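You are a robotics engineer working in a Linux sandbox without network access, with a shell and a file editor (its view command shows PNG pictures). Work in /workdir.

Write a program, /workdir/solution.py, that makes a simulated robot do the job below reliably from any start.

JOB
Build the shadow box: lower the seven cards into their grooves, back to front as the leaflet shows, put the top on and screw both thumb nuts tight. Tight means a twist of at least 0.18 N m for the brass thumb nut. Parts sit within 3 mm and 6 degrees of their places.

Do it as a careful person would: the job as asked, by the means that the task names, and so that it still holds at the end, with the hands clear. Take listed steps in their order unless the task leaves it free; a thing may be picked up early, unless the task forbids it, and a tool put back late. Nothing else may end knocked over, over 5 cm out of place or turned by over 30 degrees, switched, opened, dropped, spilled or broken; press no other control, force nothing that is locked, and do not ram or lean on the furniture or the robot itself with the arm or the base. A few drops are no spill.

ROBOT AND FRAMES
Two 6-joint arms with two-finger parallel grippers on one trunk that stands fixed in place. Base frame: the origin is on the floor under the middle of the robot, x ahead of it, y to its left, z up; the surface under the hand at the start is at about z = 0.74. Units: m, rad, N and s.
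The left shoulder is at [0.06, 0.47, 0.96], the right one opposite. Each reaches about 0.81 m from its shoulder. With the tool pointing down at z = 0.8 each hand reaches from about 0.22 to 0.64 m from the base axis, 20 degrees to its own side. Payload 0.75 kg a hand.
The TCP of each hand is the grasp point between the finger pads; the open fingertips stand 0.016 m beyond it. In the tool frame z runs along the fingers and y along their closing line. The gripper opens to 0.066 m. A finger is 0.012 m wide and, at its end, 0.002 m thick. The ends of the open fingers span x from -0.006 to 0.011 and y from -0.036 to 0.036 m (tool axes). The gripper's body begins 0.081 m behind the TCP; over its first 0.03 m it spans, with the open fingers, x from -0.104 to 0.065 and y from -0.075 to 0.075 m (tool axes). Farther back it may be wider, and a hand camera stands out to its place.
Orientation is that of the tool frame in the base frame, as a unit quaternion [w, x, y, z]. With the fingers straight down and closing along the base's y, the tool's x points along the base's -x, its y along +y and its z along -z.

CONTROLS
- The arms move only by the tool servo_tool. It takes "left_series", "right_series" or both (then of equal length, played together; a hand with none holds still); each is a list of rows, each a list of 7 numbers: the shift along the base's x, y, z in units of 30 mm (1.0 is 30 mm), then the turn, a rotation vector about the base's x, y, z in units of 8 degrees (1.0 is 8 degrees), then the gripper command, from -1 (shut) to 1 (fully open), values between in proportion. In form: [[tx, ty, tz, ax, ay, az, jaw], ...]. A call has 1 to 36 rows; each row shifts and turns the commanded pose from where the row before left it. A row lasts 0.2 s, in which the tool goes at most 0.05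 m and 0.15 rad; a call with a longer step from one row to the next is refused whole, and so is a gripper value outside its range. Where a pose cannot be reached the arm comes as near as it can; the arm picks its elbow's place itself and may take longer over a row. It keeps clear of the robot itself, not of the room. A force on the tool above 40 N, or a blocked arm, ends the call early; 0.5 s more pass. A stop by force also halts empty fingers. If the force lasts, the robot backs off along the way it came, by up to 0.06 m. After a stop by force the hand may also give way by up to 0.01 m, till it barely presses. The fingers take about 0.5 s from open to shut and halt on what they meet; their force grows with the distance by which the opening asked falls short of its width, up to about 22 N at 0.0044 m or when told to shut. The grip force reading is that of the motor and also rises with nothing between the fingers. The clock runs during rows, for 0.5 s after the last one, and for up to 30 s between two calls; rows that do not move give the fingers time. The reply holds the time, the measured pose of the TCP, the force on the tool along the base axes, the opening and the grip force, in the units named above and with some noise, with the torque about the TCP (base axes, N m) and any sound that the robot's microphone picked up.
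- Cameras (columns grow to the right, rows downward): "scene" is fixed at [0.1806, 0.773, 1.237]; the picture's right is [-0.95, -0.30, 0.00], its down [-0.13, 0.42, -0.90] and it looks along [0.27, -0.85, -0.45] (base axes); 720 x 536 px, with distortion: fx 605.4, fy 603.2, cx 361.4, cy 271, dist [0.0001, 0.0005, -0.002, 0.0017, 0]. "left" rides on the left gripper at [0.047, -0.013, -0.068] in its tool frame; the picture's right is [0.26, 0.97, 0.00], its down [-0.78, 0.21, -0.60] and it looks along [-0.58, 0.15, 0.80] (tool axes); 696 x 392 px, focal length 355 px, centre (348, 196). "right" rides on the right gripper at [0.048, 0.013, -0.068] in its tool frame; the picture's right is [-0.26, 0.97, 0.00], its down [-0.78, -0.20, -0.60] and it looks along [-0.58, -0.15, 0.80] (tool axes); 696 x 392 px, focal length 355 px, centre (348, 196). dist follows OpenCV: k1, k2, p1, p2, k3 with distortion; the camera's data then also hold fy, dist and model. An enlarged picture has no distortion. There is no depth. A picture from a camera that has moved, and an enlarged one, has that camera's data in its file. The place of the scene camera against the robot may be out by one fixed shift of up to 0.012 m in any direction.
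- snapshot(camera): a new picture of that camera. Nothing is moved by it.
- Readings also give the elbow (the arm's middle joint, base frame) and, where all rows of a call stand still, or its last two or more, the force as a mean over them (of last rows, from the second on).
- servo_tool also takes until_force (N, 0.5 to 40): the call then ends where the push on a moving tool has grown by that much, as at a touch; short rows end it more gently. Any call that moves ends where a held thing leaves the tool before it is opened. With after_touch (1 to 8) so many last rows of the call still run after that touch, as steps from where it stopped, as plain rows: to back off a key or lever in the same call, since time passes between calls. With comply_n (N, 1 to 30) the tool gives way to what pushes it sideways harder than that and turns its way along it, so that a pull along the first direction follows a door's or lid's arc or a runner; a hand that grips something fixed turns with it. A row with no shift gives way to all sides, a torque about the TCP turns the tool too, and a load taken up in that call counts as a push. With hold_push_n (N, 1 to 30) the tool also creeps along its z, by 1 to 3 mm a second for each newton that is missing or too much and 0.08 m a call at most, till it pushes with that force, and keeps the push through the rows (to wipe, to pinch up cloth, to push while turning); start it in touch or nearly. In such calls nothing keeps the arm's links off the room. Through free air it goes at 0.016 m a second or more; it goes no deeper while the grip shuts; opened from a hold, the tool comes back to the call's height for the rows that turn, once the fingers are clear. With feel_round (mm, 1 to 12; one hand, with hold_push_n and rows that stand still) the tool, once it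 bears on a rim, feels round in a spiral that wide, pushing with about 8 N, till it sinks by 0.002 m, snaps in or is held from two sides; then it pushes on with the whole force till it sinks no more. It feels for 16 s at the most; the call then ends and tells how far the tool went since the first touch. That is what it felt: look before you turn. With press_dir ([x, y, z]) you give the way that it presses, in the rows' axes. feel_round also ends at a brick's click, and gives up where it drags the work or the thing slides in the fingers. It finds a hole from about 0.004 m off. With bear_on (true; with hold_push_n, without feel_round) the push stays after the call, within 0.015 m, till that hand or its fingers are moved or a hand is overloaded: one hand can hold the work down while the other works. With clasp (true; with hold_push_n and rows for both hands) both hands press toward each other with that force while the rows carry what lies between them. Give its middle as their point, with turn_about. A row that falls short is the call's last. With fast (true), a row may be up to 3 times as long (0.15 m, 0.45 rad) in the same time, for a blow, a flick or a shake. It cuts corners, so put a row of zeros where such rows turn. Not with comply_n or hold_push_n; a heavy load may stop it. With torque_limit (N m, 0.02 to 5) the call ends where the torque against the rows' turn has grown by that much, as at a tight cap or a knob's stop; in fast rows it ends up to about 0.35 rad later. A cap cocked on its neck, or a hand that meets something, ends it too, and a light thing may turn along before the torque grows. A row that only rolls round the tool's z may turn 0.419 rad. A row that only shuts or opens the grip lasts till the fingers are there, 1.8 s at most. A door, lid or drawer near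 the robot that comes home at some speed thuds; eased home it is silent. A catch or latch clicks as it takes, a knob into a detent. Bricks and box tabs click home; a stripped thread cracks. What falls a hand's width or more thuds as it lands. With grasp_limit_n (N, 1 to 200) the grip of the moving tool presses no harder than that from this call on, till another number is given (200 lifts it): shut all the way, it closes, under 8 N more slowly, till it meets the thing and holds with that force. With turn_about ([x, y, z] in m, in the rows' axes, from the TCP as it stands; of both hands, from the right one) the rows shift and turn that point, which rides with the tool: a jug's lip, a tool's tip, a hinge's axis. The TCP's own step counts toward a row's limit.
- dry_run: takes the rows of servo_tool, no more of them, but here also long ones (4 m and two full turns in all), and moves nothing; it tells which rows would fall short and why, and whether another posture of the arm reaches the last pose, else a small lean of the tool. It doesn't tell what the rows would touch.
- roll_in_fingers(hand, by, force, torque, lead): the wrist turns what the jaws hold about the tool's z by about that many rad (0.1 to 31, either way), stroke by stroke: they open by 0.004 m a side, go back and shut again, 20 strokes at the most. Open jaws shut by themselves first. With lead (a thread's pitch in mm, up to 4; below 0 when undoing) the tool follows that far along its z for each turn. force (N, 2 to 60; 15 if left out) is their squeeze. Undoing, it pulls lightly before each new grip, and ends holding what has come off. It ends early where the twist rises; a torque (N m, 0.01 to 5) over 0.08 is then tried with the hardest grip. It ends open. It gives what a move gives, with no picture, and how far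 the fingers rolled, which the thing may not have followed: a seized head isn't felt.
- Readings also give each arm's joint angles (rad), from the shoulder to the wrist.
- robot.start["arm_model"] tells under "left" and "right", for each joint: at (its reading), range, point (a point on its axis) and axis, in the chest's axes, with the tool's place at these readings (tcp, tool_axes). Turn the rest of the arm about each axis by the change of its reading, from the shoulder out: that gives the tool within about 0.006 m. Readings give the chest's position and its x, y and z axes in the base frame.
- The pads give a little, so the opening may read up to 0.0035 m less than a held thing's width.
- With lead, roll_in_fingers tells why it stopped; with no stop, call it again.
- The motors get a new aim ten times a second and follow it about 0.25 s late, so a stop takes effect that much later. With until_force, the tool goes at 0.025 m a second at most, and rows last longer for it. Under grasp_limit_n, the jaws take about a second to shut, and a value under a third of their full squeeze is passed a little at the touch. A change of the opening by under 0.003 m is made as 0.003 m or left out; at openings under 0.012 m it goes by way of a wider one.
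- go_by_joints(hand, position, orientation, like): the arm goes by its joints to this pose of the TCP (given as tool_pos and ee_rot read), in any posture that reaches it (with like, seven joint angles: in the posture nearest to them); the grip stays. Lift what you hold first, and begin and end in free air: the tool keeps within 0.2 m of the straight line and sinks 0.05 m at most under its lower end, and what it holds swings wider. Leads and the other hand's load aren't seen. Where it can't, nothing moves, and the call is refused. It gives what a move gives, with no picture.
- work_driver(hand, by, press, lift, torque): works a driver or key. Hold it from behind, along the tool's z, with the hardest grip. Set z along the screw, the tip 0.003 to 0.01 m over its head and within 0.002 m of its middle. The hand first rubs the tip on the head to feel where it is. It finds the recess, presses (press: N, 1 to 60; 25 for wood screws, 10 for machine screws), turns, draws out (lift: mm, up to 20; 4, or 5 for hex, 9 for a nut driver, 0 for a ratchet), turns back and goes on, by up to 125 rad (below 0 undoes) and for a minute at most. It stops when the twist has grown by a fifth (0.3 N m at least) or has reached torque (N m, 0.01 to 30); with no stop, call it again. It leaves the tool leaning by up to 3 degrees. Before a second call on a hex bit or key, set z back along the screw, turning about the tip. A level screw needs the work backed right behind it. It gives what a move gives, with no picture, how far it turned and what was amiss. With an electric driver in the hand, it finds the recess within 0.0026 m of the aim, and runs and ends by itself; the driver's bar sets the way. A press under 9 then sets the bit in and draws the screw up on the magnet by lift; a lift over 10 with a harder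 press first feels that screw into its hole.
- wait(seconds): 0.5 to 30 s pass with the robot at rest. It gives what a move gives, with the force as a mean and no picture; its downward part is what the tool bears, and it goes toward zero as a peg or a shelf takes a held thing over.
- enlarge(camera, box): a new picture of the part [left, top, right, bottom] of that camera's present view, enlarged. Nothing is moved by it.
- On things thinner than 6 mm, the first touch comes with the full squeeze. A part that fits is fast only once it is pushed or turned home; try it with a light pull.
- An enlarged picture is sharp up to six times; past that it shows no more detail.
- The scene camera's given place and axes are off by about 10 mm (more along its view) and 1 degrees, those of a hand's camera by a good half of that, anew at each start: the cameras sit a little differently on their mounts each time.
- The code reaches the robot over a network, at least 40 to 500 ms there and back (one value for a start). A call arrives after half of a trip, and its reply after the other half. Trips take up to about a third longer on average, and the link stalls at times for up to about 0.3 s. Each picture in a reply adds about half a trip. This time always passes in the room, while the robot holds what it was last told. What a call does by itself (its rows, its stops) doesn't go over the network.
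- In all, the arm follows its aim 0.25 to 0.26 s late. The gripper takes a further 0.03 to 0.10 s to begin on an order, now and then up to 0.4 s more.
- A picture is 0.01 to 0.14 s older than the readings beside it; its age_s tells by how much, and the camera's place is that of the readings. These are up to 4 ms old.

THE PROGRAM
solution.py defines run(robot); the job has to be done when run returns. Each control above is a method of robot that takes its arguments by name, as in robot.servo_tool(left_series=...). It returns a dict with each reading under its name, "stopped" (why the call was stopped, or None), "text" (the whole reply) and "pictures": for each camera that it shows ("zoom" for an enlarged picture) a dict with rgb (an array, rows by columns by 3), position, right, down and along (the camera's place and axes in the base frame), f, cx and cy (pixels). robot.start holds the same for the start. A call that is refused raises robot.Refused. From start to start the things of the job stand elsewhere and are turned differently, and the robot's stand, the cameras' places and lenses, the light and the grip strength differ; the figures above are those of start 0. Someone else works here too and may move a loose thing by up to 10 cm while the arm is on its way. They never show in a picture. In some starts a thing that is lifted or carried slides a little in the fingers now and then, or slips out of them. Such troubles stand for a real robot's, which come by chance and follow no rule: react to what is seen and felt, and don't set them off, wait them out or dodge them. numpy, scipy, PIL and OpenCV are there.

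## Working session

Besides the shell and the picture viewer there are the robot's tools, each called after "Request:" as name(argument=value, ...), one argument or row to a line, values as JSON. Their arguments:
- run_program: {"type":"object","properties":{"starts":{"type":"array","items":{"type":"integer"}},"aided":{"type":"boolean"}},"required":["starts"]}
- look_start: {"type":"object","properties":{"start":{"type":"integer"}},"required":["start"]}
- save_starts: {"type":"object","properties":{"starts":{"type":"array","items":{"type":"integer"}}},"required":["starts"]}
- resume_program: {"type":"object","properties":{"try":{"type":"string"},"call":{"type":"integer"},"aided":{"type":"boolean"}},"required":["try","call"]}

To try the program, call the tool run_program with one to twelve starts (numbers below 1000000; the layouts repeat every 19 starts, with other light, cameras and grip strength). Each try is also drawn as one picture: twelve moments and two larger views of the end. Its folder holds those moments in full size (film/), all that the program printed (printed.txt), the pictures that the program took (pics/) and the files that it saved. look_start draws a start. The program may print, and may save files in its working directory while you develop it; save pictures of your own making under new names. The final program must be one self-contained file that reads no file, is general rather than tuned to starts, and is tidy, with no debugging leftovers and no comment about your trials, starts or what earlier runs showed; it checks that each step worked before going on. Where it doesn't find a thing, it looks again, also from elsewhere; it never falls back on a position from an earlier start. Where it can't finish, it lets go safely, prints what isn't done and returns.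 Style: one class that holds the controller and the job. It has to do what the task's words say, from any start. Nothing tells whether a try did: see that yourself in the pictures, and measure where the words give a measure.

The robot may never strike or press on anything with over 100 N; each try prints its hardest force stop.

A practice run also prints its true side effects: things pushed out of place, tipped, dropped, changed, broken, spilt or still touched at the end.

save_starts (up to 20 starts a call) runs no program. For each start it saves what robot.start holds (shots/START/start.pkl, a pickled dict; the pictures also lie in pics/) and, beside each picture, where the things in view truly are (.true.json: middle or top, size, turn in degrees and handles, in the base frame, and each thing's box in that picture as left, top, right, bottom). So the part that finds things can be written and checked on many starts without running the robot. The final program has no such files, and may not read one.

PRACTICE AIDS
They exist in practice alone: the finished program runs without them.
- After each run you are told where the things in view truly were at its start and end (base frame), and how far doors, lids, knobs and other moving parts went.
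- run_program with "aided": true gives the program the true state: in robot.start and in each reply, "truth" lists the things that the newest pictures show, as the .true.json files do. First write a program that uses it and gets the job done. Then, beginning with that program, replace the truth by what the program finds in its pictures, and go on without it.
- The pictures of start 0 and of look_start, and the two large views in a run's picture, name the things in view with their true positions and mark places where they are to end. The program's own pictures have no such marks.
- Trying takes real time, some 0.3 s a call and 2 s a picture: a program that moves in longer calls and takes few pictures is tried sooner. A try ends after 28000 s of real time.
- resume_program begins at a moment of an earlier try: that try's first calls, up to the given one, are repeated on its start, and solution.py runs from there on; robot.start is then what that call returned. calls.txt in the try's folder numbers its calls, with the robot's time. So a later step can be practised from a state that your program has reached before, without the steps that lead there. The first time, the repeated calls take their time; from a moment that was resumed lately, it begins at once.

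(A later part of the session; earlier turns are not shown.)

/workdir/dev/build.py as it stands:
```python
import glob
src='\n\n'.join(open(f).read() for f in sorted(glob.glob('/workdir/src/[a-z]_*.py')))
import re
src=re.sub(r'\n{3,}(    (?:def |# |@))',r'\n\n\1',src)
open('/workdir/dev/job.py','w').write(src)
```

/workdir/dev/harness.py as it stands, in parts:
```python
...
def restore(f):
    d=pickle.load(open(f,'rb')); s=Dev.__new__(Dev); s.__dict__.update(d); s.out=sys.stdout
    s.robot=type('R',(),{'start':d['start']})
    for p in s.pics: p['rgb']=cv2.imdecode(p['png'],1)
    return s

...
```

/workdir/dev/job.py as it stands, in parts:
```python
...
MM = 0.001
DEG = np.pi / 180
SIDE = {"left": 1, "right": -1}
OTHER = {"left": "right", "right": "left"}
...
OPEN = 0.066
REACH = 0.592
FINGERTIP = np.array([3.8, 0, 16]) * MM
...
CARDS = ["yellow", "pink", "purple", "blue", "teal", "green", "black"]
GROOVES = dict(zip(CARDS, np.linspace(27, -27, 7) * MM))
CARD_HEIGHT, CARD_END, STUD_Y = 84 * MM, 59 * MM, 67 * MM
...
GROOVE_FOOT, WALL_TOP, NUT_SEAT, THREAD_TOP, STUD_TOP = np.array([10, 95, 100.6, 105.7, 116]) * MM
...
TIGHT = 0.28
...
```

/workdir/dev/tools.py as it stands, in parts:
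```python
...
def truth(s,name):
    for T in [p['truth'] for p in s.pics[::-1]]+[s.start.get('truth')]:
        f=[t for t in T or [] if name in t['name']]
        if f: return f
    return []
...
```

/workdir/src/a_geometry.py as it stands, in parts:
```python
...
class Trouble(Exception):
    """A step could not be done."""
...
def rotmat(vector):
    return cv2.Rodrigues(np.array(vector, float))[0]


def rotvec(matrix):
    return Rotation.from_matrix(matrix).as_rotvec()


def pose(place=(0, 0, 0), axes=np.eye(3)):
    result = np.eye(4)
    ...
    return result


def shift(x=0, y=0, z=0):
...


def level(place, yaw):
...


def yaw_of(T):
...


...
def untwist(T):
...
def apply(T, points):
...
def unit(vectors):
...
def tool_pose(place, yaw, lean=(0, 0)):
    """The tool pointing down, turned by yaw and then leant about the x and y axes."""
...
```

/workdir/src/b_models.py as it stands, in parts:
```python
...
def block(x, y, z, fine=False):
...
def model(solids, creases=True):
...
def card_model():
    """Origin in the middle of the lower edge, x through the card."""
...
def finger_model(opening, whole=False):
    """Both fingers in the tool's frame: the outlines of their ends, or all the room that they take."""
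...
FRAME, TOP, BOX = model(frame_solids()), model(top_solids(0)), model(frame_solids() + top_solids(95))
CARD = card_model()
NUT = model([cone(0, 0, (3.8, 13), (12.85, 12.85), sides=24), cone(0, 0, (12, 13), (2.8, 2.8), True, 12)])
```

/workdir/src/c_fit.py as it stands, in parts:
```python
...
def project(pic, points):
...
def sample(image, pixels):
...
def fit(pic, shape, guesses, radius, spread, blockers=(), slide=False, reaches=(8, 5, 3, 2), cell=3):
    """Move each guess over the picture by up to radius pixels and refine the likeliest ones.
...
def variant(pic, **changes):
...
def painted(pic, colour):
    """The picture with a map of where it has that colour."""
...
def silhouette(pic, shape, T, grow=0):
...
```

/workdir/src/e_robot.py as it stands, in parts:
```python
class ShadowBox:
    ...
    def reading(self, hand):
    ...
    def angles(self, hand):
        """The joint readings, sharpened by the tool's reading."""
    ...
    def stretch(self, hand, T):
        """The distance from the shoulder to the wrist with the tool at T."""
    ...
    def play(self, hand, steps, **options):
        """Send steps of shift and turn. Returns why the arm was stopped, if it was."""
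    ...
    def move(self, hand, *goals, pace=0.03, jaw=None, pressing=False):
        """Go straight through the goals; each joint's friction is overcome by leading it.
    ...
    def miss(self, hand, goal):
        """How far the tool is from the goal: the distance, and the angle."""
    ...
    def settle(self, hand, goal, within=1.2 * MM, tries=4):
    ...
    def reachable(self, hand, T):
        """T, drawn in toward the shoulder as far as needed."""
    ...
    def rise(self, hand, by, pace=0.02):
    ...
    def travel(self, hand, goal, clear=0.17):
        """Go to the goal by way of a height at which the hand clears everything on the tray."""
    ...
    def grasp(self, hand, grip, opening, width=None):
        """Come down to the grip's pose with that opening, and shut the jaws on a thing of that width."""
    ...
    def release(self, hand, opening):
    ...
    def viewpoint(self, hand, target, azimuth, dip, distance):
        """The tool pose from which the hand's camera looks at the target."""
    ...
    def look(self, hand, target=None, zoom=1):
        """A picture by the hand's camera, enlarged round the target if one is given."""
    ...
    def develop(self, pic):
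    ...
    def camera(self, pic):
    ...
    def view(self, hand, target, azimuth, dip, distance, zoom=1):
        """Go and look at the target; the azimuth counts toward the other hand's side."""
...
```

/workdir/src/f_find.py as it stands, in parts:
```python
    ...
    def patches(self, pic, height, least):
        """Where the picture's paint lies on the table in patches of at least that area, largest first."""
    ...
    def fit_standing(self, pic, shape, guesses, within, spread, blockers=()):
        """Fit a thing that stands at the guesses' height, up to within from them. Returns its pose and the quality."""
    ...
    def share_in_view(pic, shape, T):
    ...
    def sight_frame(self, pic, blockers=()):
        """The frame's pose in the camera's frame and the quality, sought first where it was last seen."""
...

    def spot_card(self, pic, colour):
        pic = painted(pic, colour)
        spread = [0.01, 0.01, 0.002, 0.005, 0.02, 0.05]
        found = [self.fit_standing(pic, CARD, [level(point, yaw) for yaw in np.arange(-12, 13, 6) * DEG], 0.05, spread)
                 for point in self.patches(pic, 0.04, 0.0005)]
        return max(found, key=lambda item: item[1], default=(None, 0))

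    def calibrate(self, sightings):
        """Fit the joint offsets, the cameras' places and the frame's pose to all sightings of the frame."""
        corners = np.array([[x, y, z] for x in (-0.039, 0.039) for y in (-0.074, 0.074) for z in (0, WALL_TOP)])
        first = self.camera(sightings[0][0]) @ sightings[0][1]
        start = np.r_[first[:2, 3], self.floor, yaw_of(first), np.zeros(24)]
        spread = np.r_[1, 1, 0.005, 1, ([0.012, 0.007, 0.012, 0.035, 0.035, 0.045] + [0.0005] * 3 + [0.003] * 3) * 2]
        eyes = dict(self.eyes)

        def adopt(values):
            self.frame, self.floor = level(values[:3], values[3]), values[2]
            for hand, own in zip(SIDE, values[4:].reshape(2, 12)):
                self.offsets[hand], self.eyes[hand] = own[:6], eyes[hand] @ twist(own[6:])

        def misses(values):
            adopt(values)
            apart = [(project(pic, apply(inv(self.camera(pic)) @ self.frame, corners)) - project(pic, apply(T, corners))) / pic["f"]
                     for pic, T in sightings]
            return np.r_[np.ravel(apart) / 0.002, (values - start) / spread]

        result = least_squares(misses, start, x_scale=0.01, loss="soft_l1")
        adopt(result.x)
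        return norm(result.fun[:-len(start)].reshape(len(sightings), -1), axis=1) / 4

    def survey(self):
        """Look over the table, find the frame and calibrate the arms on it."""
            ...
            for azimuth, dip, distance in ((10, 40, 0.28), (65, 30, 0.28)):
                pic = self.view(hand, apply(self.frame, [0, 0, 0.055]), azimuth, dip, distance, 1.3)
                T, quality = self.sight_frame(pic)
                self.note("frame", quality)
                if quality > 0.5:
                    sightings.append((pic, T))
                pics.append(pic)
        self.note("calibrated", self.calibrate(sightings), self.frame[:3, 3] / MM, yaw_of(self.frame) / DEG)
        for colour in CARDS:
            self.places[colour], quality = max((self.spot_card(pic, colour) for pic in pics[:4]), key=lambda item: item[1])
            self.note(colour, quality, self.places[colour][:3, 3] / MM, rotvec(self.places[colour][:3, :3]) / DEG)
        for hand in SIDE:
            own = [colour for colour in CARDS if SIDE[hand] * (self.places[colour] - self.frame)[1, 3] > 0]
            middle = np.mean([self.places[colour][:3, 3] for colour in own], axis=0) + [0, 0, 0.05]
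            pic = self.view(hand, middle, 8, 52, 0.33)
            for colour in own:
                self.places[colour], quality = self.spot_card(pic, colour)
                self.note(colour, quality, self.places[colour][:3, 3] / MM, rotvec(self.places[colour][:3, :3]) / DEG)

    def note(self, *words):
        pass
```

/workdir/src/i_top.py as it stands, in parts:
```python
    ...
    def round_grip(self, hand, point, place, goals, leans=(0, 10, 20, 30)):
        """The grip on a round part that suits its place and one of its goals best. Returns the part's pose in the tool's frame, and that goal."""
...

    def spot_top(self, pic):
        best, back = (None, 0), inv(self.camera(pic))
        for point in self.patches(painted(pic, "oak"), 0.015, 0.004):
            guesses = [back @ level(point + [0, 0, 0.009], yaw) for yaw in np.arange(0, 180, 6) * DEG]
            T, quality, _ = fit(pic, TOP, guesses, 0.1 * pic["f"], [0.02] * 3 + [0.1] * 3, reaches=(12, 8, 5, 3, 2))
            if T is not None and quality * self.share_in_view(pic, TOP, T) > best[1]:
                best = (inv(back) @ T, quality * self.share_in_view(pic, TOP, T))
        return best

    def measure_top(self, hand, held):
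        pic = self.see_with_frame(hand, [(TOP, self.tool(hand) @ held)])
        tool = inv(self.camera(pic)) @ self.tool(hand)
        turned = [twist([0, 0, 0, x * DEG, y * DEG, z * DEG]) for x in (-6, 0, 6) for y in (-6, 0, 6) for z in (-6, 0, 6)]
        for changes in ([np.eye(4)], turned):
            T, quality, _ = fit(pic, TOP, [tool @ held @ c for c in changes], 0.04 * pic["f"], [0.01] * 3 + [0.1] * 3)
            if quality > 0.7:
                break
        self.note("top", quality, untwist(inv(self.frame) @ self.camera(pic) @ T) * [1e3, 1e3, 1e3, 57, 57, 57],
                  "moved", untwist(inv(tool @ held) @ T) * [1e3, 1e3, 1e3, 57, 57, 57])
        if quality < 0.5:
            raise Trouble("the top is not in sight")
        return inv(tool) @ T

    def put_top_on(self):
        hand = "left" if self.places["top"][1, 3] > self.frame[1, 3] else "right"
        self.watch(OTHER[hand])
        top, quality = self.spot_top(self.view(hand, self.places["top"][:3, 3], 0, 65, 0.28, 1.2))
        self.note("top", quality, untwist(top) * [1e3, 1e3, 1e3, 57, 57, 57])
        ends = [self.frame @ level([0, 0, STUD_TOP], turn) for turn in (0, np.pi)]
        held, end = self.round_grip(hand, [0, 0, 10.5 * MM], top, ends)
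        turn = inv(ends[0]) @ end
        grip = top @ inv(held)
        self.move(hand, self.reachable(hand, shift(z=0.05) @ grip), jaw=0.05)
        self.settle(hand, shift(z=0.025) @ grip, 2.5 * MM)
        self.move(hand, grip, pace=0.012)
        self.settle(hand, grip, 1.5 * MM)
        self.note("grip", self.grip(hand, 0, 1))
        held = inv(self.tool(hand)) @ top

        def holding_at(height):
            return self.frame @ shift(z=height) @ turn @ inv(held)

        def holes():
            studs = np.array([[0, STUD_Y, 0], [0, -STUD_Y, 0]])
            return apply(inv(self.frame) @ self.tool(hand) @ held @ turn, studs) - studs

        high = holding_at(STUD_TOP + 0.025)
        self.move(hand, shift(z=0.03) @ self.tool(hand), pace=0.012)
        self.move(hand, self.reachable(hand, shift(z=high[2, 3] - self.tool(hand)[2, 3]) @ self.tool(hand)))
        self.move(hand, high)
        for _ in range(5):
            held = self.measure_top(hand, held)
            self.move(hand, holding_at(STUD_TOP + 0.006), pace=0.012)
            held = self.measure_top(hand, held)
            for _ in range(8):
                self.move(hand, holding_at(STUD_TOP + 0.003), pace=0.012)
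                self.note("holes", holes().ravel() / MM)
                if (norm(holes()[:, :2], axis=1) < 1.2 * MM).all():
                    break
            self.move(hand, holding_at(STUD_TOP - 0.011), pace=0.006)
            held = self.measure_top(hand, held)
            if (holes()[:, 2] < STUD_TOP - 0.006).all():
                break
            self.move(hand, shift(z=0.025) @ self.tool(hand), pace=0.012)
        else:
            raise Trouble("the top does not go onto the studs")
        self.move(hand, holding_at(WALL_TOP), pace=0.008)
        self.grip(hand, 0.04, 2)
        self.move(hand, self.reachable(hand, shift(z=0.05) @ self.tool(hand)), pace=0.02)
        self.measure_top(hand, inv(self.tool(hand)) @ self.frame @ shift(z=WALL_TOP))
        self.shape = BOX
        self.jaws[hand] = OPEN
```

View /workdir/pics/a.png

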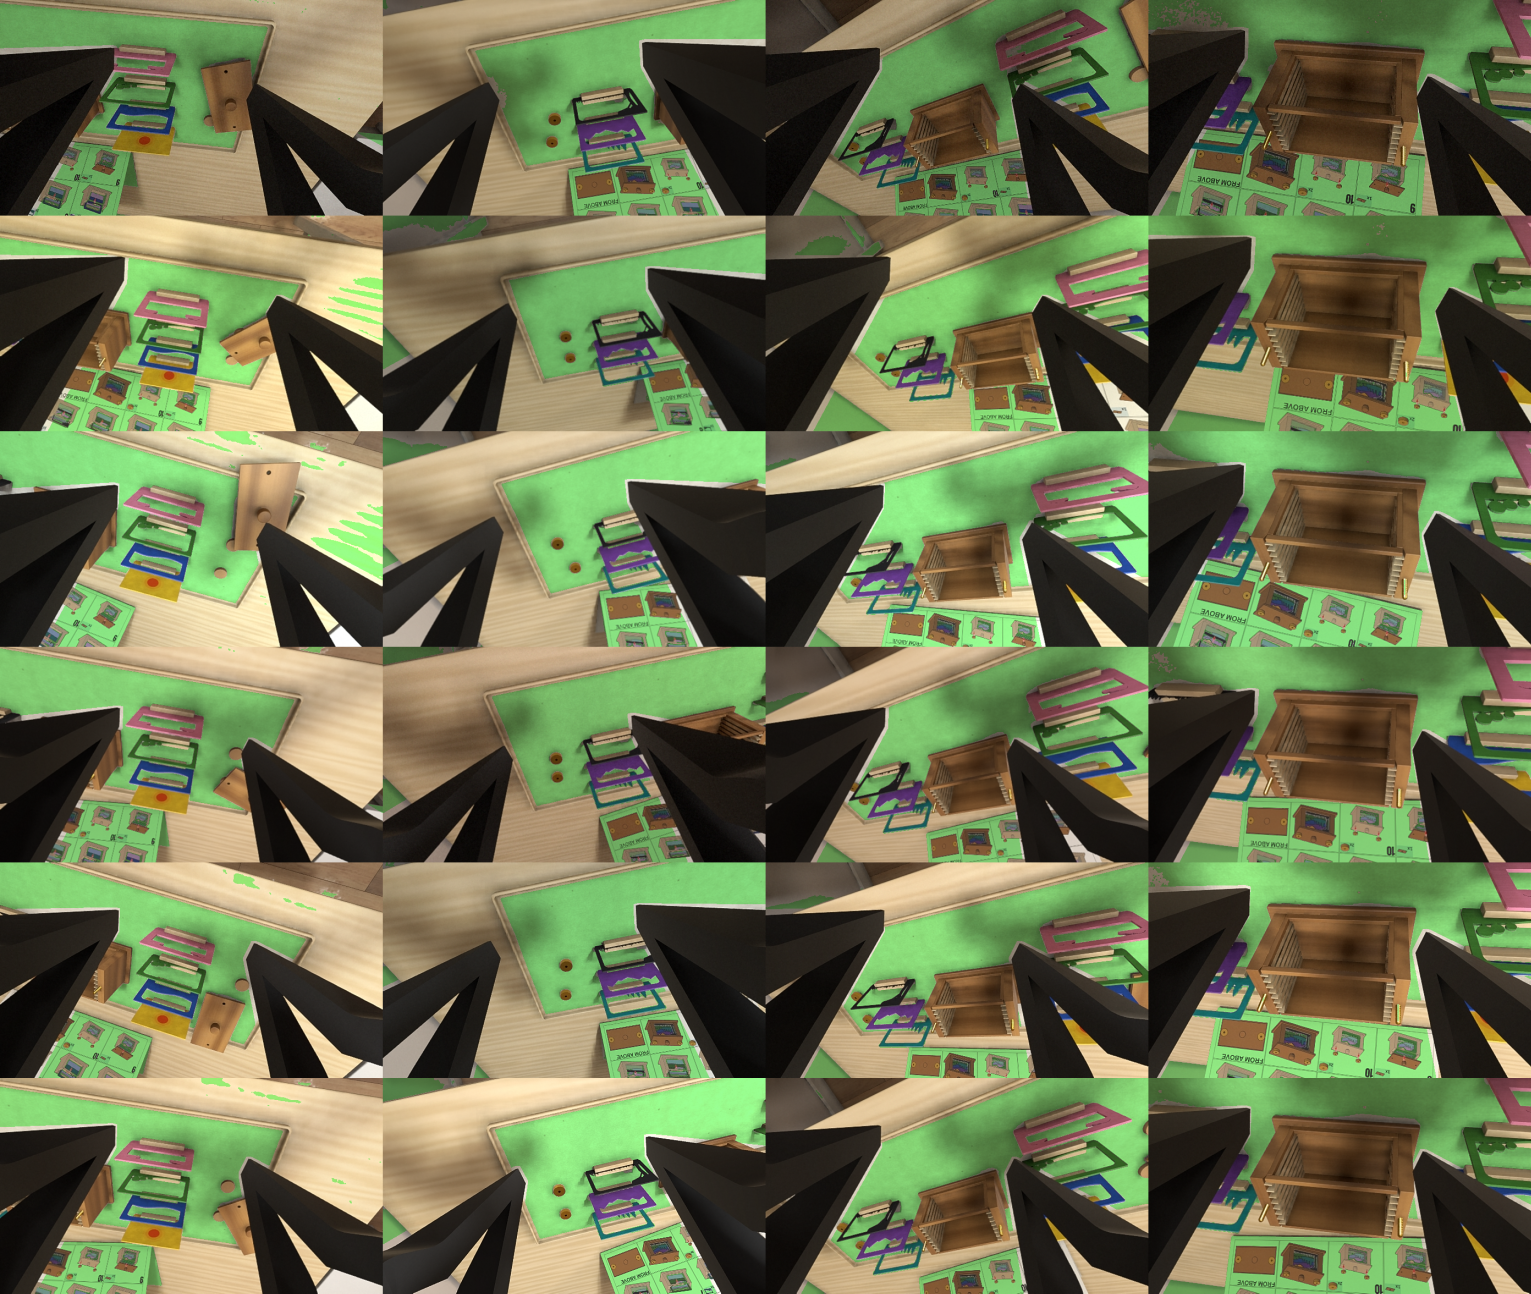

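```bash
cd /workdir && python3 - <<'E'
p='src/f_find.py'; s=open(p).read()
a=s.index("    def spot_card("); b=s.index("    def calibrate(")
s=s[:a]+'''    def spot(self, pic, part):
        """The pose and the quality of the best match for a loose part in the picture."""
        back = inv(self.camera(pic))
        pic = variant(pic, clear=pic["clear"] & ~silhouette(pic, BULK, back @ self.frame))
        if part in CARDS:
            pic = painted(pic, part)
            spread = [0.01, 0.01, 0.002, 0.005, 0.02, 0.05]
            found = [self.fit_standing(pic, CARD, [level(point, yaw) for yaw in np.arange(-84, 85, 6) * DEG], 0.05, spread)
                     for point in self.patches(pic, 0.04, 0.0005)]
        elif part == "nut":
            brass, spread = painted(pic, "brass"), [0.01, 0.01, 0.001, 0.003, 0.003, 0.01]
            found = [self.fit_standing(pic, NUT, [level(point, 0)], 0.01, spread) for point in self.patches(brass, 0.01, 0.0002)]
            found = [(T, quality * painted_share(brass, NUT, back @ T)) for T, quality in found if quality]
        else:
            oak, found = painted(pic, "oak"), []
            for point in self.patches(oak, 0.015, 0.002):
                guesses = [back @ level(point + [0, 0, 0.009], yaw) for yaw in np.arange(0, 180, 6) * DEG]
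                T, quality, _ = fit(pic, TOP, guesses, 0.12 * pic["f"], [0.02] * 3 + [0.1] * 3, reaches=(12, 8, 5, 3, 2))
                if quality:
                    found.append((inv(back) @ T, quality * self.share_in_view(pic, TOP, T) * painted_share(oak, TOP, T)))
        return max(found, key=lambda item: item[1], default=(None, 0))

    def nearer_hand(self, point):
        return "left" if point[1] > self.frame[1, 3] else "right"

    def find(self, part):
        """Look for a loose part: where it was last seen, and then all over the table."""
        targets = [self.places[part][:3, 3]] if part in self.places else []
        targets += [self.home[:3, 3] + [x, side * y, 0] for x, y in ((0, 0.32), (0, 0.16), (-0.15, 0.3), (-0.15, 0.1), (0.12, 0.3), (0, 0.45))
                    for side in (1, -1)]
        for target in targets:
            for _ in range(2):
                hand = self.nearer_hand(target)
                T, quality = self.spot(self.view(hand, target + [0, 0, 0.03], 0, 60, 0.31), part)
                self.note("find", part, quality, None if T is None else untwist(T) * [1e3, 1e3, 1e3, 57, 57, 57])
                if quality < 0.25:
                    break
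                if quality > 0.45 and norm((T[:3, 3] - target)[:2]) < 0.05:
                    self.places[part] = T
                    return T
                target = T[:3, 3]
        raise Trouble("it is nowhere to be seen")

'''+s[b:]
a=s.index("        for colour in CARDS:\n            self.places[colour], quality = max("); b=s.index("    def note(")
s=s[:a]+'''        self.home = self.frame
        self.rim = self.find_rim(pics)
        for hand in SIDE:
            pics.append(self.view(hand, apply(self.frame, [0.01, SIDE[hand] * 0.19, 0.05]), 8, 52, 0.33))
        for part in CARDS + ["top", "nut"]:
            for pic in pics[-2:] + pics[:4]:
                T, quality = self.spot(pic, part)
                if quality > (0.45 if part in CARDS else 0.6):
                    self.places[part] = T
                    self.note(part, quality, T[:3, 3] / MM, rotvec(T[:3, :3]) / DEG)
                    break

    def find_rim(self, pics):
        """The x at which the tray's free floor ends in front of the frame."""
        xs = self.frame[0, 3] - np.arange(0.056, 0.25, 0.004)
        points = np.stack(np.broadcast_arrays(xs[:, None], self.frame[1, 3] + np.linspace(-0.09, 0.09, 19), self.floor), 2)
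        free = np.zeros(points.shape[:2], bool)
        for pic in pics:
            pixels = project(pic, apply(inv(self.camera(pic)), points))
            free |= sample(np.pad(painted(pic, "tray")["paint"], 1), pixels + 1) > 0.5
        return xs[np.argmin(np.r_[free.mean(1)[:-1] > 0.85, False])]

'''+s[b:]
open(p,'w').write(s)
p='src/b_models.py'; s=open(p).read()
s=s.replace("CARD = card_model()","CARD, BULK = card_model(), model([block((-48, 48), (-83, 83), (0, 120))])")
open(p,'w').write(s)
p='src/c_fit.py'; s=open(p).read()
s+='''

def painted_share(pic, shape, T):
    """How much of the shape has the picture's paint, where a share of two thirds counts as all."""
    inside = pic["paint"][silhouette(pic, shape, T) & pic["clear"]]
    return min(1.5 * inside.mean(), 1) if inside.size else 0
'''
open(p,'w').write(s)
E
cat > src/g_frame.py <<'E'
    # The frame

    @staticmethod
    def pinch(hand, point, yaw, lean):
        """The tool pose that closes along the x axis of that yaw on the point, leaning toward its own side."""
        axes = rotmat([0, 0, yaw]) @ tool_pose((0, 0, 0), SIDE[hand] * 90 * DEG, (-SIDE[hand] * lean, 0))[:3, :3]
        return pose(point - axes @ FINGERTIP, axes)

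    def least_lean(self, hand, points, yaw):
        for lean in np.arange(24, 47, 2) * DEG:
            if all(self.stretch(hand, self.pinch(hand, point, yaw, lean)) < REACH for point in points):
                break
        return lean

    def watch(self, hand):
        """Bring the hand to where it sees the frame and what is held over it."""
        goal = self.reachable(hand, self.viewpoint(hand, apply(self.frame, [0, 0, 0.118]), -SIDE[hand] * 58 * DEG, 28 * DEG, 0.28))
        distance, angle = self.miss(hand, goal)
        if distance > 0.025 or angle > 0.07:
            self.travel(hand, goal)

    def see_with_frame(self, hand, blockers=()):
        """A picture by the other hand, in which the frame is measured anew."""
        watcher = OTHER[hand]
        pic = self.look(watcher, apply(self.frame, [0, 0, 0.128]), 1.2)
        back = inv(self.camera(pic))
        fingers = finger_model(self.state[hand + "_opening"], whole=True)
        pic["clear"] = pic["clear"] & ~silhouette(pic, fingers, back @ self.tool(hand), 3)
        T, quality = self.sight_frame(pic, [(shape, back @ place) for shape, place in blockers])
        self.note("frame", quality, None if T is None else untwist(inv(self.frame) @ inv(back) @ T) * [1e3, 1e3, 1e3, 57, 57, 57])
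        if quality < 0.45:
            raise Trouble("the frame is not in sight")
        self.frame = inv(back) @ T
        return pic

    def stud_stretch(self, place):
        """How far the arms must stretch to stand upright over the studs of a frame at that place."""
        return max(self.stretch(hand, tool_pose(apply(place, [0, side * STUD_Y, 0.12]), 0)) for hand, side in SIDE.items())

    def working_place(self):
        """The nearest free place on the tray at which both hands reach their studs from straight above."""
        x, y, _ = self.frame[:3, 3]
        ends = np.array([self.places[colour][1, 3] for colour in CARDS if colour in self.places]) - y
        room = [min([0.03, *(np.abs(ends[side * ends > 0]) - 0.16)]) for side in (-1, 1)]
        places = [level([to_x, to_y, self.floor], 0) for to_x in np.arange(min(self.rim + 0.062, x), x + MM, 0.004)
                  for to_y in y + np.linspace(-room[0], room[1], 13)]
        return min(places, key=lambda place: 20 * max(self.stud_stretch(place) - 0.562, 0) + norm((place - self.frame)[:2, 3]))

    def draw_frame_near(self):
        """Carry the frame by its back wall to the working place."""
        if self.stud_stretch(self.frame) < 0.575:
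            return
        goal = self.working_place()
        hand = "left" if self.frame[1, 3] > 0 else "right"
        wall = [36.6 * MM, 0, WALL_TOP - 0.014]
        self.watch(OTHER[hand])
        lean = self.least_lean(hand, [apply(self.frame, wall) + [0, 0, 0.02]], yaw_of(self.frame))
        self.travel(hand, self.pinch(hand, apply(self.frame, wall) + [0, 0, 0.07], yaw_of(self.frame), lean))
        self.see_with_frame(hand)
        self.grasp(hand, self.pinch(hand, apply(self.frame, wall), yaw_of(self.frame), lean), 0.026, 4 * MM)
        self.carry_frame(hand, goal)
        self.release(hand, 0.026)
        self.watch(OTHER[hand])
        self.see_with_frame(hand)
        if self.stud_stretch(self.frame) > max(self.stud_stretch(goal) + 0.008, 0.575):
            raise Trouble("the frame has not come along")

    def carry_frame(self, hand, goal):
        start, end = self.tool(hand), goal @ inv(self.frame) @ self.tool(hand)
        self.move(hand, self.reachable(hand, shift(z=0.008) @ start), pace=0.008)
        self.move(hand, shift(z=0.008) @ end, pace=0.015)
        self.settle(hand, shift(z=0.005) @ end, 3 * MM)
        self.move(hand, shift(z=-0.002) @ end, pace=0.006, pressing=True)
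        self.frame = goal

    def put_box_back(self):
        """Carry the finished box by its knob to where the frame stood."""
        if norm((self.frame - self.home)[:2, 3]) < 0.02:
            return
        hand = "left" if self.home[1, 3] > 0 else "right"
        self.watch(OTHER[hand])
        held, _ = self.round_grip(hand, [0, 0, WALL_TOP + 0.0105], self.frame, [self.home])
        self.travel(hand, shift(z=0.06) @ self.frame @ inv(held))
        self.see_with_frame(hand)
        self.grasp(hand, self.frame @ inv(held), 0.04, 21.4 * MM)
        self.carry_frame(hand, self.home)
        self.release(hand, 0.04)
        self.watch(OTHER[hand])
        self.see_with_frame(hand)
        if norm((self.frame - self.home)[:2, 3]) > 0.02:
            raise Trouble("the box has not come along")
E
cat > src/h_cards.py <<'E'
    # The cards

    def take_card(self, hand, colour):
        """Lift the card out of its holder. Returns its pose in the tool's frame."""
        card = self.places[colour]
        top, yaw = apply(card, [0, 0, CARD_HEIGHT]), yaw_of(card)
        lean = self.least_lean(hand, [top + [0, 0, 0.02], apply(self.frame, [GROOVES[colour], 0, STUD_TOP + CARD_HEIGHT])], yaw)
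        self.travel(hand, self.pinch(hand, top + [0, 0, 0.06], yaw, lean))
        self.move(hand, self.reachable(hand, self.pinch(hand, top + [0, 0, 0.04], yaw, lean)))
        guesses = [level(card[:3, 3], yaw + turn) for turn in np.arange(-12, 13, 3) * DEG]
        seen, quality = self.fit_standing(painted(self.look(hand), colour), CARD, guesses, 0.015, [0.01, 0.01, 0.001, 0.003, 0.02, 0.05])
        self.note(colour, quality, None if seen is None else ((apply(seen, [0, 0, CARD_HEIGHT]) - top) / MM, rotvec(seen[:3, :3]) / DEG))
        if quality < 0.2:
            raise Trouble("it is not where it was seen")
        card = level(card[:3, 3], yaw_of(seen)) @ shift(-apply(inv(seen), top)[0])
        self.grasp(hand, self.pinch(hand, apply(card, [0, 0, CARD_HEIGHT - 0.008]), yaw_of(card), lean), 0.024)
        held = inv(self.tool(hand)) @ card
        self.rise(hand, 0.025, pace=0.012)
        return held

    def measure_card(self, hand, colour, held):
        """Find the frame and the held card in the other hand's picture. Returns the card's pose in the tool's frame."""
        pic = self.see_with_frame(hand, [(CARD, self.tool(hand) @ held)])
        back = inv(self.camera(pic))
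        tool, blockers = back @ self.tool(hand), [(FRAME, back @ self.frame)]
        pic, grip = painted(pic, colour), shift(z=CARD_HEIGHT)
        slid = [shift(y=y) @ grip @ twist([0, 0, 0, roll * DEG, 0, 0]) @ inv(grip)
                for y in np.linspace(-0.02, 0.02, 5) for roll in range(-24, 25, 4)]
        for changes in ([np.eye(4)], slid):
            T, quality, _ = fit(pic, CARD, [tool @ held @ c for c in changes], 0.05 * pic["f"], [0.01] * 3 + [0.1] * 3, blockers)
            if quality > 0.7:
                break
        self.note(colour, quality, None if T is None else untwist(shift(-GROOVES[colour]) @ inv(back @ self.frame) @ T) * [1e3, 1e3, 1e3, 57, 57, 57],
                  "moved", None if T is None else untwist(inv(tool @ held) @ T) * [1e3, 1e3, 1e3, 57, 57, 57])
        if quality < 0.5:
            raise Trouble("it is not in the fingers")
        # The picture is least sure of the distance, which the pinch tells as well.
        tip = apply(tool, FINGERTIP)
        return inv(tool) @ pose(tip * 0.5 * apply(inv(T), tip)[0] / (tip @ T[:3, 0])) @ T

    def insert_card(self, colour):
        hand = self.nearer_hand((self.places[colour] if colour in self.places else self.find(colour))[:3, 3])
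        self.watch(OTHER[hand])
        held = self.take_card(hand, colour)

        def holding_at(height):
            return self.frame @ shift(GROOVES[colour], 0, height) @ inv(held)

        def lower_corners():
            corners = np.array([[0, CARD_END, 0], [0, -CARD_END, 0]])
            return apply(shift(-GROOVES[colour]) @ inv(self.frame) @ self.tool(hand) @ held, corners) - corners

        high = holding_at(STUD_TOP + 0.015)
        self.rise(hand, high[2, 3] - self.tool(hand)[2, 3], pace=0.03)
        self.move(hand, high)
        for _ in range(4):
            held = self.measure_card(hand, colour, held)
            self.settle(hand, holding_at(STUD_TOP + 0.008), 3 * MM)
            for _ in range(6):
                self.move(hand, holding_at(WALL_TOP + 0.005), pace=0.012)
                if (np.abs(lower_corners()[:, :2]) < [1.2 * MM, 2 * MM]).all():
                    break
            self.move(hand, holding_at(WALL_TOP - 0.016), pace=0.008, pressing=True)
            held = self.measure_card(hand, colour, held)
            if (np.abs(lower_corners()) < [3.5 * MM, 6 * MM, WALL_TOP - 0.007]).all():
                break
            self.rise(hand, 0.035, pace=0.012)
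        else:
            raise Trouble("it does not enter its groove")
        self.move(hand, holding_at(GROOVE_FOOT + 0.012), pace=0.012, pressing=True)
        self.note("down", lower_corners().ravel() / MM)
        self.release(hand, 0.014)
        self.fitted.append((CARD, shift(GROOVES[colour], 0, GROOVE_FOOT)))
        self.tag = "seat " + colour
        self.see_with_frame(hand)
        self.tag = ""
E
python3 - <<'E'
p='/workdir/src/i_top.py'; s=open(p).read()
a=s.index("    def spot_top("); b=s.index("    def measure_top(")
s=s[:a]+s[b:]
s=s.replace('''        self.note("top", quality, untwist(inv(self.frame) @ self.camera(pic) @ T) * [1e3, 1e3, 1e3, 57, 57, 57],
                  "moved", untwist(inv(tool @ held) @ T) * [1e3, 1e3, 1e3, 57, 57, 57])
        if quality < 0.5:
            raise Trouble("the top is not in sight")
''','''        if quality < 0.5:
            raise Trouble("it is not in the fingers")
        self.note("top", quality, untwist(inv(self.frame) @ self.camera(pic) @ T) * [1e3, 1e3, 1e3, 57, 57, 57],
                  "moved", untwist(inv(tool @ held) @ T) * [1e3, 1e3, 1e3, 57, 57, 57])
''')
a=s.index("    def put_top_on(")
s=s[:a]+'''    def put_top_on(self):
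        top = self.find("top")
        hand = self.nearer_hand(top[:3, 3])
        self.watch(OTHER[hand])
        ends = [self.frame @ level([0, 0, STUD_TOP], turn) for turn in (0, np.pi)]
        held, end = self.round_grip(hand, [0, 0, 10.5 * MM], top, ends)
        turn = inv(ends[0]) @ end
        self.travel(hand, shift(z=0.05) @ top @ inv(held))
        pic = self.look(hand)
        back = inv(self.camera(pic))
        T, quality, _ = fit(pic, TOP, [back @ top], 0.06 * pic["f"], [0.005] * 3 + [0.03] * 3, slide=True)
        self.note("top", quality, None if T is None else untwist(inv(back @ top) @ T) * [1e3, 1e3, 1e3, 57, 57, 57])
        if quality < 0.45:
            raise Trouble("it is not where it was seen")
        top = inv(back) @ T
        self.grasp(hand, top @ inv(held), 0.05, 21.4 * MM)
        held = inv(self.tool(hand)) @ top

        def holding_at(height):
            return self.frame @ shift(z=height) @ turn @ inv(held)

        def holes():
            studs = np.array([[0, STUD_Y, 0], [0, -STUD_Y, 0]])
            return apply(inv(self.frame) @ self.tool(hand) @ held @ turn, studs) - studs

        high = holding_at(STUD_TOP + 0.027)
        self.rise(hand, 0.03, pace=0.012)
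        self.rise(hand, high[2, 3] - self.tool(hand)[2, 3], pace=0.03)
        self.move(hand, high)
        for _ in range(6):
            held = self.measure_top(hand, held)
            self.move(hand, holding_at(STUD_TOP + 0.008), pace=0.012)
            held = self.measure_top(hand, held)
            for _ in range(8):
                self.move(hand, holding_at(STUD_TOP + 0.004), pace=0.012)
                self.note("holes", holes().ravel() / MM)
                if (norm(holes()[:, :2], axis=1) < 1.2 * MM).all():
                    break
            self.move(hand, holding_at(STUD_TOP - 0.012), pace=0.006, pressing=True)
            held = self.measure_top(hand, held)
            if (holes()[:, 2] < STUD_TOP - 0.005).all():
                break
            self.rise(hand, 0.02, pace=0.012)
        else:
            raise Trouble("it does not go onto the studs")
        self.move(hand, holding_at(WALL_TOP), pace=0.008, pressing=True)
        self.release(hand, 0.04)
        held = self.measure_top(hand, inv(self.tool(hand)) @ self.frame @ shift(z=WALL_TOP) @ turn)
        self.note("holes", holes().ravel() / MM)
        self.shape = BOX
'''
open(p,'w').write(s)
E
cat > src/j_nuts.py <<'E'
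    # The nuts

    def measure_nut(self, pic, guess):
        """The pose in the tool's frame of the nut that is near the fingers."""
        eye = self.eyes[pic["hand"]]
        T, quality, _ = fit(pic, NUT, [inv(eye) @ guess], 0.1 * pic["f"], [0.01, 0.01, 0.01, 0.03, 0.03, 0.001], slide=True)
        if quality < 0.4 or painted_share(painted(pic, "brass"), NUT, T) < 0.5:
            self.note("nut", quality, None if T is None else painted_share(painted(pic, "brass"), NUT, T))
            raise Trouble("the nut is not at the fingers")
        self.note("nut", quality, painted_share(painted(pic, "brass"), NUT, T), untwist(inv(guess) @ eye @ T) * [1e3, 1e3, 1e3, 57, 57, 57], (eye @ T)[:3, 3] / MM,
                  "in frame", (inv(self.frame) @ self.camera(pic) @ T)[:3, 3] / MM)
        return eye @ T

    def measure_nut_and_box(self, hand, guess):
        """Measure the nut, and the box under it, in one picture by that hand."""
        pic = self.look(hand)
        nut = self.measure_nut(pic, guess)
        back = inv(self.camera(pic))
        blockers = [(NUT, back @ self.tool(hand) @ nut)]
        T, quality, _ = fit(pic, BOX, [back @ self.frame], 0.08 * pic["f"], [0.005] * 3 + [0.01] * 3, blockers, slide=True)
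        self.note("box", quality, None if T is None else untwist(inv(self.frame) @ inv(back) @ T) * [1e3, 1e3, 1e3, 57, 57, 57])
        if quality > 0.4:
            self.frame = inv(back) @ T
        return nut

    def put_nut_on(self, side):
        nut = self.find("nut")
        hand, stud = self.nearer_hand(nut[:3, 3]), SIDE[side] * STUD_Y
        self.watch(OTHER[hand])
        ends = [self.frame @ level([0, stud, STUD_TOP + 0.015], turn) for turn in np.arange(0, 360, 15) * DEG]
        held, end = self.round_grip(hand, [0, 0, 5.5 * MM], level(nut[:3, 3], 0), ends)
        turn = inv(ends[0]) @ end
        self.travel(hand, level(nut[:3, 3], 0) @ inv(held) @ shift(z=-0.045))
        seen = self.tool(hand) @ self.measure_nut(self.look(hand), inv(self.tool(hand)) @ level(nut[:3, 3], 0))
        nut = level(seen[:3, 3], 0)
        self.grasp(hand, nut @ inv(held), 0.042, 25.4 * MM)
        held = inv(self.tool(hand)) @ nut

        def holding_at(height, aside=(0, 0)):
            return self.frame @ shift(aside[0], stud + aside[1], height) @ turn @ inv(held)

        def hole():
            return (inv(self.frame) @ self.tool(hand) @ held)[:3, 3] - [0, stud, 0]

        high = holding_at(STUD_TOP + 0.03)
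        self.rise(hand, 0.03, pace=0.012)
        self.rise(hand, high[2, 3] - self.tool(hand)[2, 3], pace=0.03)
        self.move(hand, high)
        self.see_with_frame(hand, [(NUT, self.tool(hand) @ held)])
        for aside in np.array([(0, 0), (0, 0), (0, -1), (0, 1), (1, 0), (-1, 0), (1, -1), (-1, 1), (1, 1), (-1, -1)]) * 1.3 * MM:
            self.move(hand, holding_at(STUD_TOP + 0.014), pace=0.012)
            held = self.measure_nut_and_box(hand, held)
            for _ in range(6):
                self.move(hand, holding_at(STUD_TOP + 0.004, aside), pace=0.012)
                self.note("hole", hole() / MM)
                if norm(hole()[:2] - aside) < 1 * MM:
                    break
            self.move(hand, holding_at(THREAD_TOP - 0.005, aside), pace=0.006, pressing=True)
            held = self.measure_nut_and_box(hand, held)
            self.note("hole", hole() / MM)
            if hole()[2] < THREAD_TOP + 0.0045:
                break
        else:
            raise Trouble("it does not go onto its stud")
        self.release(hand, 0.04)

    def roll(self, hand, to, rate=0.41, **options):
        """Set the jaws, then turn the last joint alone to that angle."""
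        by = to - self.angles(hand)[5]
        count = int(abs(by) / rate) + 1
        return self.play(hand, [np.zeros(6)] + [np.r_[0, 0, 0, self.spindles[hand] * by / count]] * count, **options)

    def find_spindle(self, hand, by):
        """Learn the axis of the commanded pose, from which the tool sags, by the wobble of a roll in free air."""
        self.spindles[hand] = before = self.reading(hand)[:3, 2]
        turn = rotmat(before * by)
        self.roll(hand, self.angles(hand)[5] + by)
        wobble = np.linalg.lstsq(turn - np.eye(3), self.reading(hand)[:3, 2] - before, rcond=1e-3)[0]
        self.spindles[hand] = unit(before + turn @ wobble)
        self.note("wobble", wobble * 1e3)

    def steady_box(self, hand):
        """Hold the box by the nut on the hand's side, too lightly to undo it."""
        nut = self.frame @ shift(0, SIDE[hand] * STUD_Y, NUT_SEAT + 0.003)
        grip = self.pinch(hand, apply(nut, [0, 0, 0.01]), yaw_of(self.frame), 55 * DEG) @ shift(z=0.004)
        self.jaws[hand] = 0.05
        self.travel(hand, shift(z=0.02) @ grip @ shift(z=-0.03))
        self.move(hand, grip @ shift(z=-0.025))
        seen = self.tool(hand) @ self.measure_nut(self.look(hand), inv(self.tool(hand)) @ nut)
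        grip = pose((seen - nut)[:3, 3]) @ grip
        self.move(hand, grip, pace=0.012)
        self.settle(hand, grip, 1.8 * MM)
        self.note("grip", self.grip(hand, 0, grasp_limit_n=12), self.state[hand + "_finger_force"])
        if self.state[hand + "_opening"] < 0.02:
            raise Trouble("the other hand missed its hold")

    def centre_on_nut(self, hand):
        """Bring the fingers round the nut, just over the top and with the wrist's axis on the stud. Returns the nut's height."""
        seat = shift(0, SIDE[hand] * STUD_Y, NUT_SEAT)
        for _ in range(5):
            nut = self.tool(hand) @ self.measure_nut_and_box(hand, inv(self.tool(hand)) @ self.frame @ seat @ shift(z=0.003))
            goal = tool_pose([*nut[:2, 3], (self.frame @ seat)[2, 3] + 0.019], yaw_of(self.frame) + 90 * DEG) @ shift(-0.7 * MM)
            off = apply(inv(goal), self.tool(hand)[:3, 3])
            self.note("off", off / MM)
            if (np.abs(off) < [2 * MM, 3.5 * MM, 1.9 * MM]).all():
                break
            if off[2] < -0.015:
                self.settle(hand, shift(z=0.018) @ goal, 2.5 * MM)
            self.move(hand, goal, pace=0.012)
            self.settle(hand, goal, 1.4 * MM, 3)
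        return (inv(self.frame @ seat) @ nut)[2, 3]

    def firm_up(self, hand):
        """Turn the gripped nut on in small steps. Returns the greatest twist that the wrist bore."""
        most = 0
        for _ in range(10):
            self.play(hand, [np.r_[0, 0, 0, self.spindles[hand] * 0.04]] + [np.zeros(6)] * 2)
            borne = -np.dot(self.state[hand + "_wrist_torque"], self.reading(hand)[:3, 2])
            self.note("twist", borne, self.state[hand + "_opening"], self.angles(hand)[5])
            if self.state[hand + "_opening"] < 0.021:
                break
            most = max(most, borne)
            if most > TIGHT:
                break
        return most

    def tighten(self, hand):
        """Screw the nut on the hand's side down, stroke by stroke, while the other hand holds the box."""
        self.steady_box(OTHER[hand])
        for _ in range(4):
            self.jaws[hand] = 0.036
            self.travel(hand, tool_pose(apply(self.frame, [0, SIDE[hand] * STUD_Y, 0.155]), yaw_of(self.frame) - 50 * DEG))
            self.find_spindle(hand, -140 * DEG)
            for _ in range(20):
                height, start = self.centre_on_nut(hand), self.angles(hand)[5]
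                self.note("height", height / MM)
                self.jaws[hand] = 0
                if self.roll(hand, 2.6, 0.41 if height > 1.3 * MM else 0.2, torque_limit=0.12):
                    break
                self.jaws[hand] = 0.036
                self.roll(hand, start)
            else:
                raise Trouble("the nut does not run down")
            twist = self.firm_up(hand)
            self.release(hand, 0.036)
            if twist > TIGHT and height < 2 * MM:
                break
        else:
            raise Trouble("the nut does not get tight")
        self.grip(OTHER[hand], 0.05, grasp_limit_n=200)
        self.release(OTHER[hand], 0.05)
E
cat > src/k_job.py <<'E'
    # The job

    def let_go(self):
        """Put what the hands hold back where it was taken, and lift them clear."""
        for hand in SIDE:
            if hand in self.taken:
                self.rise(hand, 0.03)
                self.travel(hand, shift(z=0.03) @ self.taken[hand], 0.23)
                self.settle(hand, shift(z=0.02) @ self.taken[hand])
                self.move(hand, self.taken[hand], pace=0.008, pressing=True)
            self.grip(hand, min(self.state[hand + "_opening"] + 0.02, OPEN), grasp_limit_n=200)
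            self.release(hand, self.jaws[hand])

    def build(self):
        self.survey()
        steps = [("drawing the frame near", self.draw_frame_near, ())]
        steps += [(f"the {colour} card", self.insert_card, (colour,)) for colour in CARDS]
        steps += [("the top", self.put_top_on, ())]
        steps += [(f"putting the {side} nut on", self.put_nut_on, (side,)) for side in SIDE]
        steps += [(f"tightening the {side} nut", self.tighten, (side,)) for side in ("right", "left")]
        steps += [("putting the box back", self.put_box_back, ())]
        for name, step, arguments in steps:
            for _ in range(3):
                try:
                    self.note("STEP", name)
                    step(*arguments)
                    break
                except Trouble as trouble:
                    self.note("TROUBLE", name, trouble)
                    self.let_go()
                    if step == self.insert_card:
                        self.find(*arguments)
            else:
                return
        for hand in SIDE:
            self.travel(hand, tool_pose([0.3, SIDE[hand] * 0.25, 1.0], 0))
        self.note("DONE")
E
python3 dev/build.py; cat > t.py <<'E'
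import sys; sys.path.insert(0,'/workdir/dev')
from tools import *
for k in (0,1,2,3,4,5,7,8,9,10):
    s=restore(f'/workdir/runs/031_start{k}/log.pkl')
    P=[s.develop(p) for p in s.pics]
    s.rim=s.find_rim(P[:8]); W=s.working_place()
    print(k,'rim',round((s.rim-s.frame[0,3])/MM),'stretch %.3f'%s.stud_stretch(s.frame),W[:2,3]/MM,(W-s.frame)[:2,3]/MM,'%.3f'%s.stud_stretch(W))
    t0=time.time()
    for part in CARDS+['top','nut']:
        r=[s.spot(p,part) for p in P[-2:]+P[:4]]
        tt=[np.array(t['centre']) for t in truth(s,part)]
        print('  %7s'%part,' '.join('%.2f%s'%(q,' ' if T is None or min(norm((T[:3,3]-t)[:2]) for t in tt)<.015 else '!') for T,q in r),end='\n' if part in('purple','green','nut') else ' |')
    print(time.time()-t0)
E
python3 t.py
```

```text
0 rim -164 stretch 0.630 [415.91 -16.7 ] [-78.    24.63] 0.560
   yellow 0.61  0.00  0.64  0.00  0.00  0.48  |     pink 0.71  0.00  0.35  0.00  0.64  0.28  |   purple 0.00  0.73  0.00  0.52  0.43  0.14!
     blue 0.64  0.00  0.67  0.00  0.28  0.51  |     teal 0.00  0.56  0.00  0.56  0.40  0.00  |    green 0.67  0.00  0.52  0.00  0.54  0.44 
    black 0.00  0.73  0.00  0.66  0.68  0.13! |      top 0.25! 0.36! 0.68  0.48! 0.23! 0.12! |      nut 0.09! 0.85  0.16! 0.81  0.30  0.35 
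3.826568841934204
1 rim -168 stretch 0.652 [449.14   1.74] [-106.     -7.25] 0.571
   yellow 0.60  0.00  0.55  0.00  0.00  0.31  |     pink 0.74  0.00  0.50  0.00  0.41  0.33  |   purple 0.00  0.68  0.00  0.63  0.53  0.00 
     blue 0.66  0.00  0.66  0.00  0.00  0.41  |     teal 0.00  0.54  0.00  0.59  0.49  0.00  |    green 0.63  0.00  0.58  0.00  0.23! 0.51 
    black 0.00  0.73  0.00  0.62  0.71  0.28! |      top 0.66  0.33! 0.45  0.34! 0.00  0.11! |      nut 0.12! 0.60  0.03! 0.63  0.33  0.67 
3.1688854694366455
2 rim -168 stretch 0.610 [431.72   2.31] [-66.    -6.72] 0.560
   yellow 0.60  0.00  0.56  0.00  0.00  0.19  |     pink 0.72  0.00  0.50  0.00  0.61  0.00  |   purple 0.00  0.68  0.00  0.39  0.46  0.21 
     blue 0.60  0.00  0.55  0.00  0.26! 0.00  |     teal 0.00  0.51  0.00  0.49  0.41  0.22  |    green 0.62  0.00  0.54  0.00  0.45  0.00 
    black 0.00  0.74  0.00  0.38  0.39  0.40  |      top 0.25! 0.37! 0.70  0.26! 0.41! 0.25! |      nut 0.12! 0.48  0.18! 0.58  0.00  0.76 
3.3106114864349365
3 rim -168 stretch 0.618 [435.92  -1.21] [-66.   -16.74] 0.562
   yellow 0.60  0.00  0.59  0.00  0.22! 0.45  |     pink 0.70  0.00  0.56  0.00  0.70  0.00  |   purple 0.00  0.65  0.00  0.46  0.46  0.22!
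     blue 0.62  0.00  0.58  0.00  0.41! 0.21  |     teal 0.00  0.59  0.00  0.68  0.46  0.00  |    green 0.53  0.14  0.53  0.00  0.68  0.29!
    black 0.00  0.68  0.00  0.40  0.62  0.24! |      top 0.00  0.00  0.35  0.00  0.19! 0.00  |      nut 0.18! 0.65  0.21! 0.67  0.20  0.73 
3.3202052116394043
4 rim -168 stretch 0.609 [434.62  -1.3 ] [-66.    -6.41] 0.561
   yellow 0.58  0.00  0.57  0.00  0.00  0.46  |     pink 0.70  0.00  0.61  0.00  0.56  0.00  |   purple 0.00  0.72  0.00  0.44  0.47  0.20 
     blue 0.61  0.00  0.58  0.00  0.00  0.20  |     teal 0.00  0.59  0.00  0.65  0.44  0.16  |    green 0.61  0.00  0.59  0.00  0.17! 0.30 
    black 0.00  0.74  0.00  0.37  0.66  0.51  |      top 0.48  0.40! 0.91  0.37! 0.29! 0.00  |      nut 0.14! 0.63  0.26! 0.75  0.26  0.89 
3.550246238708496
5 rim -168 stretch 0.616 [435.67   0.99] [-62.   -15.57] 0.561
   yellow 0.58  0.00  0.55  0.00  0.00  0.45  |     pink 0.69  0.00  0.68  0.00  0.50  0.00  |   purple 0.00  0.72  0.00  0.64  0.48  0.21!
     blue 0.63  0.00  0.60  0.00  0.23! 0.39  |     teal 0.00  0.59  0.00  0.70  0.44  0.00  |    green 0.69  0.00  0.57  0.00  0.34  0.41 
    black 0.00  0.73  0.00  0.56  0.65  0.22! |      top 0.00  0.00  0.35  0.00  0.31! 0.36  |      nut 0.19! 0.83  0.25! 0.75  0.23  0.94 
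3.1596076488494873
7 rim -168 stretch 0.579 [434.44   2.91] [-18.    -7.26] 0.562
   yellow 0.61  0.00  0.56  0.00  0.12! 0.38  |     pink 0.73  0.00  0.68  0.00  0.41  0.00  |   purple 0.00  0.75  0.00  0.55  0.49  0.51 
     blue 0.62  0.00  0.67  0.00  0.31  0.21  |     teal 0.00  0.57  0.00  0.60  0.43  0.25! |    green 0.71  0.00  0.61  0.00  0.52  0.00 
    black 0.00  0.75  0.13! 0.42  0.55  0.75  |      top 0.73  0.33! 0.30  0.30! 0.31! 0.11! |      nut 0.10! 0.75  0.20! 0.83  0.00  0.53 
3.80644154548645
8 rim -164 stretch 0.607 [433.77   0.72] [-66.    -2.73] 0.560
   yellow 0.62  0.00  0.49  0.00  0.00  0.37  |     pink 0.74  0.00  0.68  0.00  0.37  0.00  |   purple 0.00  0.69  0.00  0.41  0.43  0.23!
     blue 0.67  0.00  0.60  0.00  0.00  0.15! |     teal 0.00  0.61  0.00  0.68  0.45  0.14  |    green 0.70  0.14! 0.60  0.00  0.28  0.00 
    black 0.00  0.73  0.00  0.35  0.63  0.22! |      top 0.25! 0.46! 0.60  0.38! 0.14! 0.00! |      nut 0.13! 0.64  0.22! 0.67  0.29  0.85 
3.523371696472168
9 rim -168 stretch 0.619 [434.11   3.14] [-74.    -7.27] 0.562
   yellow 0.61  0.00  0.49  0.00  0.00  0.42  |     pink 0.72  0.00  0.49  0.00  0.55  0.00  |   purple 0.00  0.73  0.00  0.59  0.46  0.27!
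     blue 0.65  0.00  0.59  0.00  0.00  0.46  |     teal 0.00  0.55  0.00  0.63  0.45  0.00  |    green 0.64  0.00  0.54  0.00  0.28  0.42 
    black 0.00  0.74  0.00  0.54  0.67  0.18! |      top 0.77  0.39! 0.62  0.17! 0.24! 0.00! |      nut 0.15! 0.94  0.18! 0.72  0.00  0.84 
3.5984809398651123
10 rim -168 stretch 0.645 [438.63  -1.18] [-106.    -11.51] 0.563
   yellow 0.59  0.00  0.58  0.00  0.00  0.41  |     pink 0.71  0.00  0.59  0.00  0.38  0.72  |   purple 0.00  0.75  0.00  0.67  0.51  0.00 
     blue 0.63  0.00  0.64  0.00  0.00  0.42  |     teal 0.00  0.56  0.00  0.66  0.31! 0.00  |    green 0.52  0.00  0.61  0.00  0.09! 0.66 
    black 0.00  0.74  0.00  0.57  0.70  0.20! |      top 0.49  0.00  0.78  0.00  0.04! 0.37! |      nut 0.14! 0.65  0.05! 0.75  0.30  0.85 
3.1749911308288574
```

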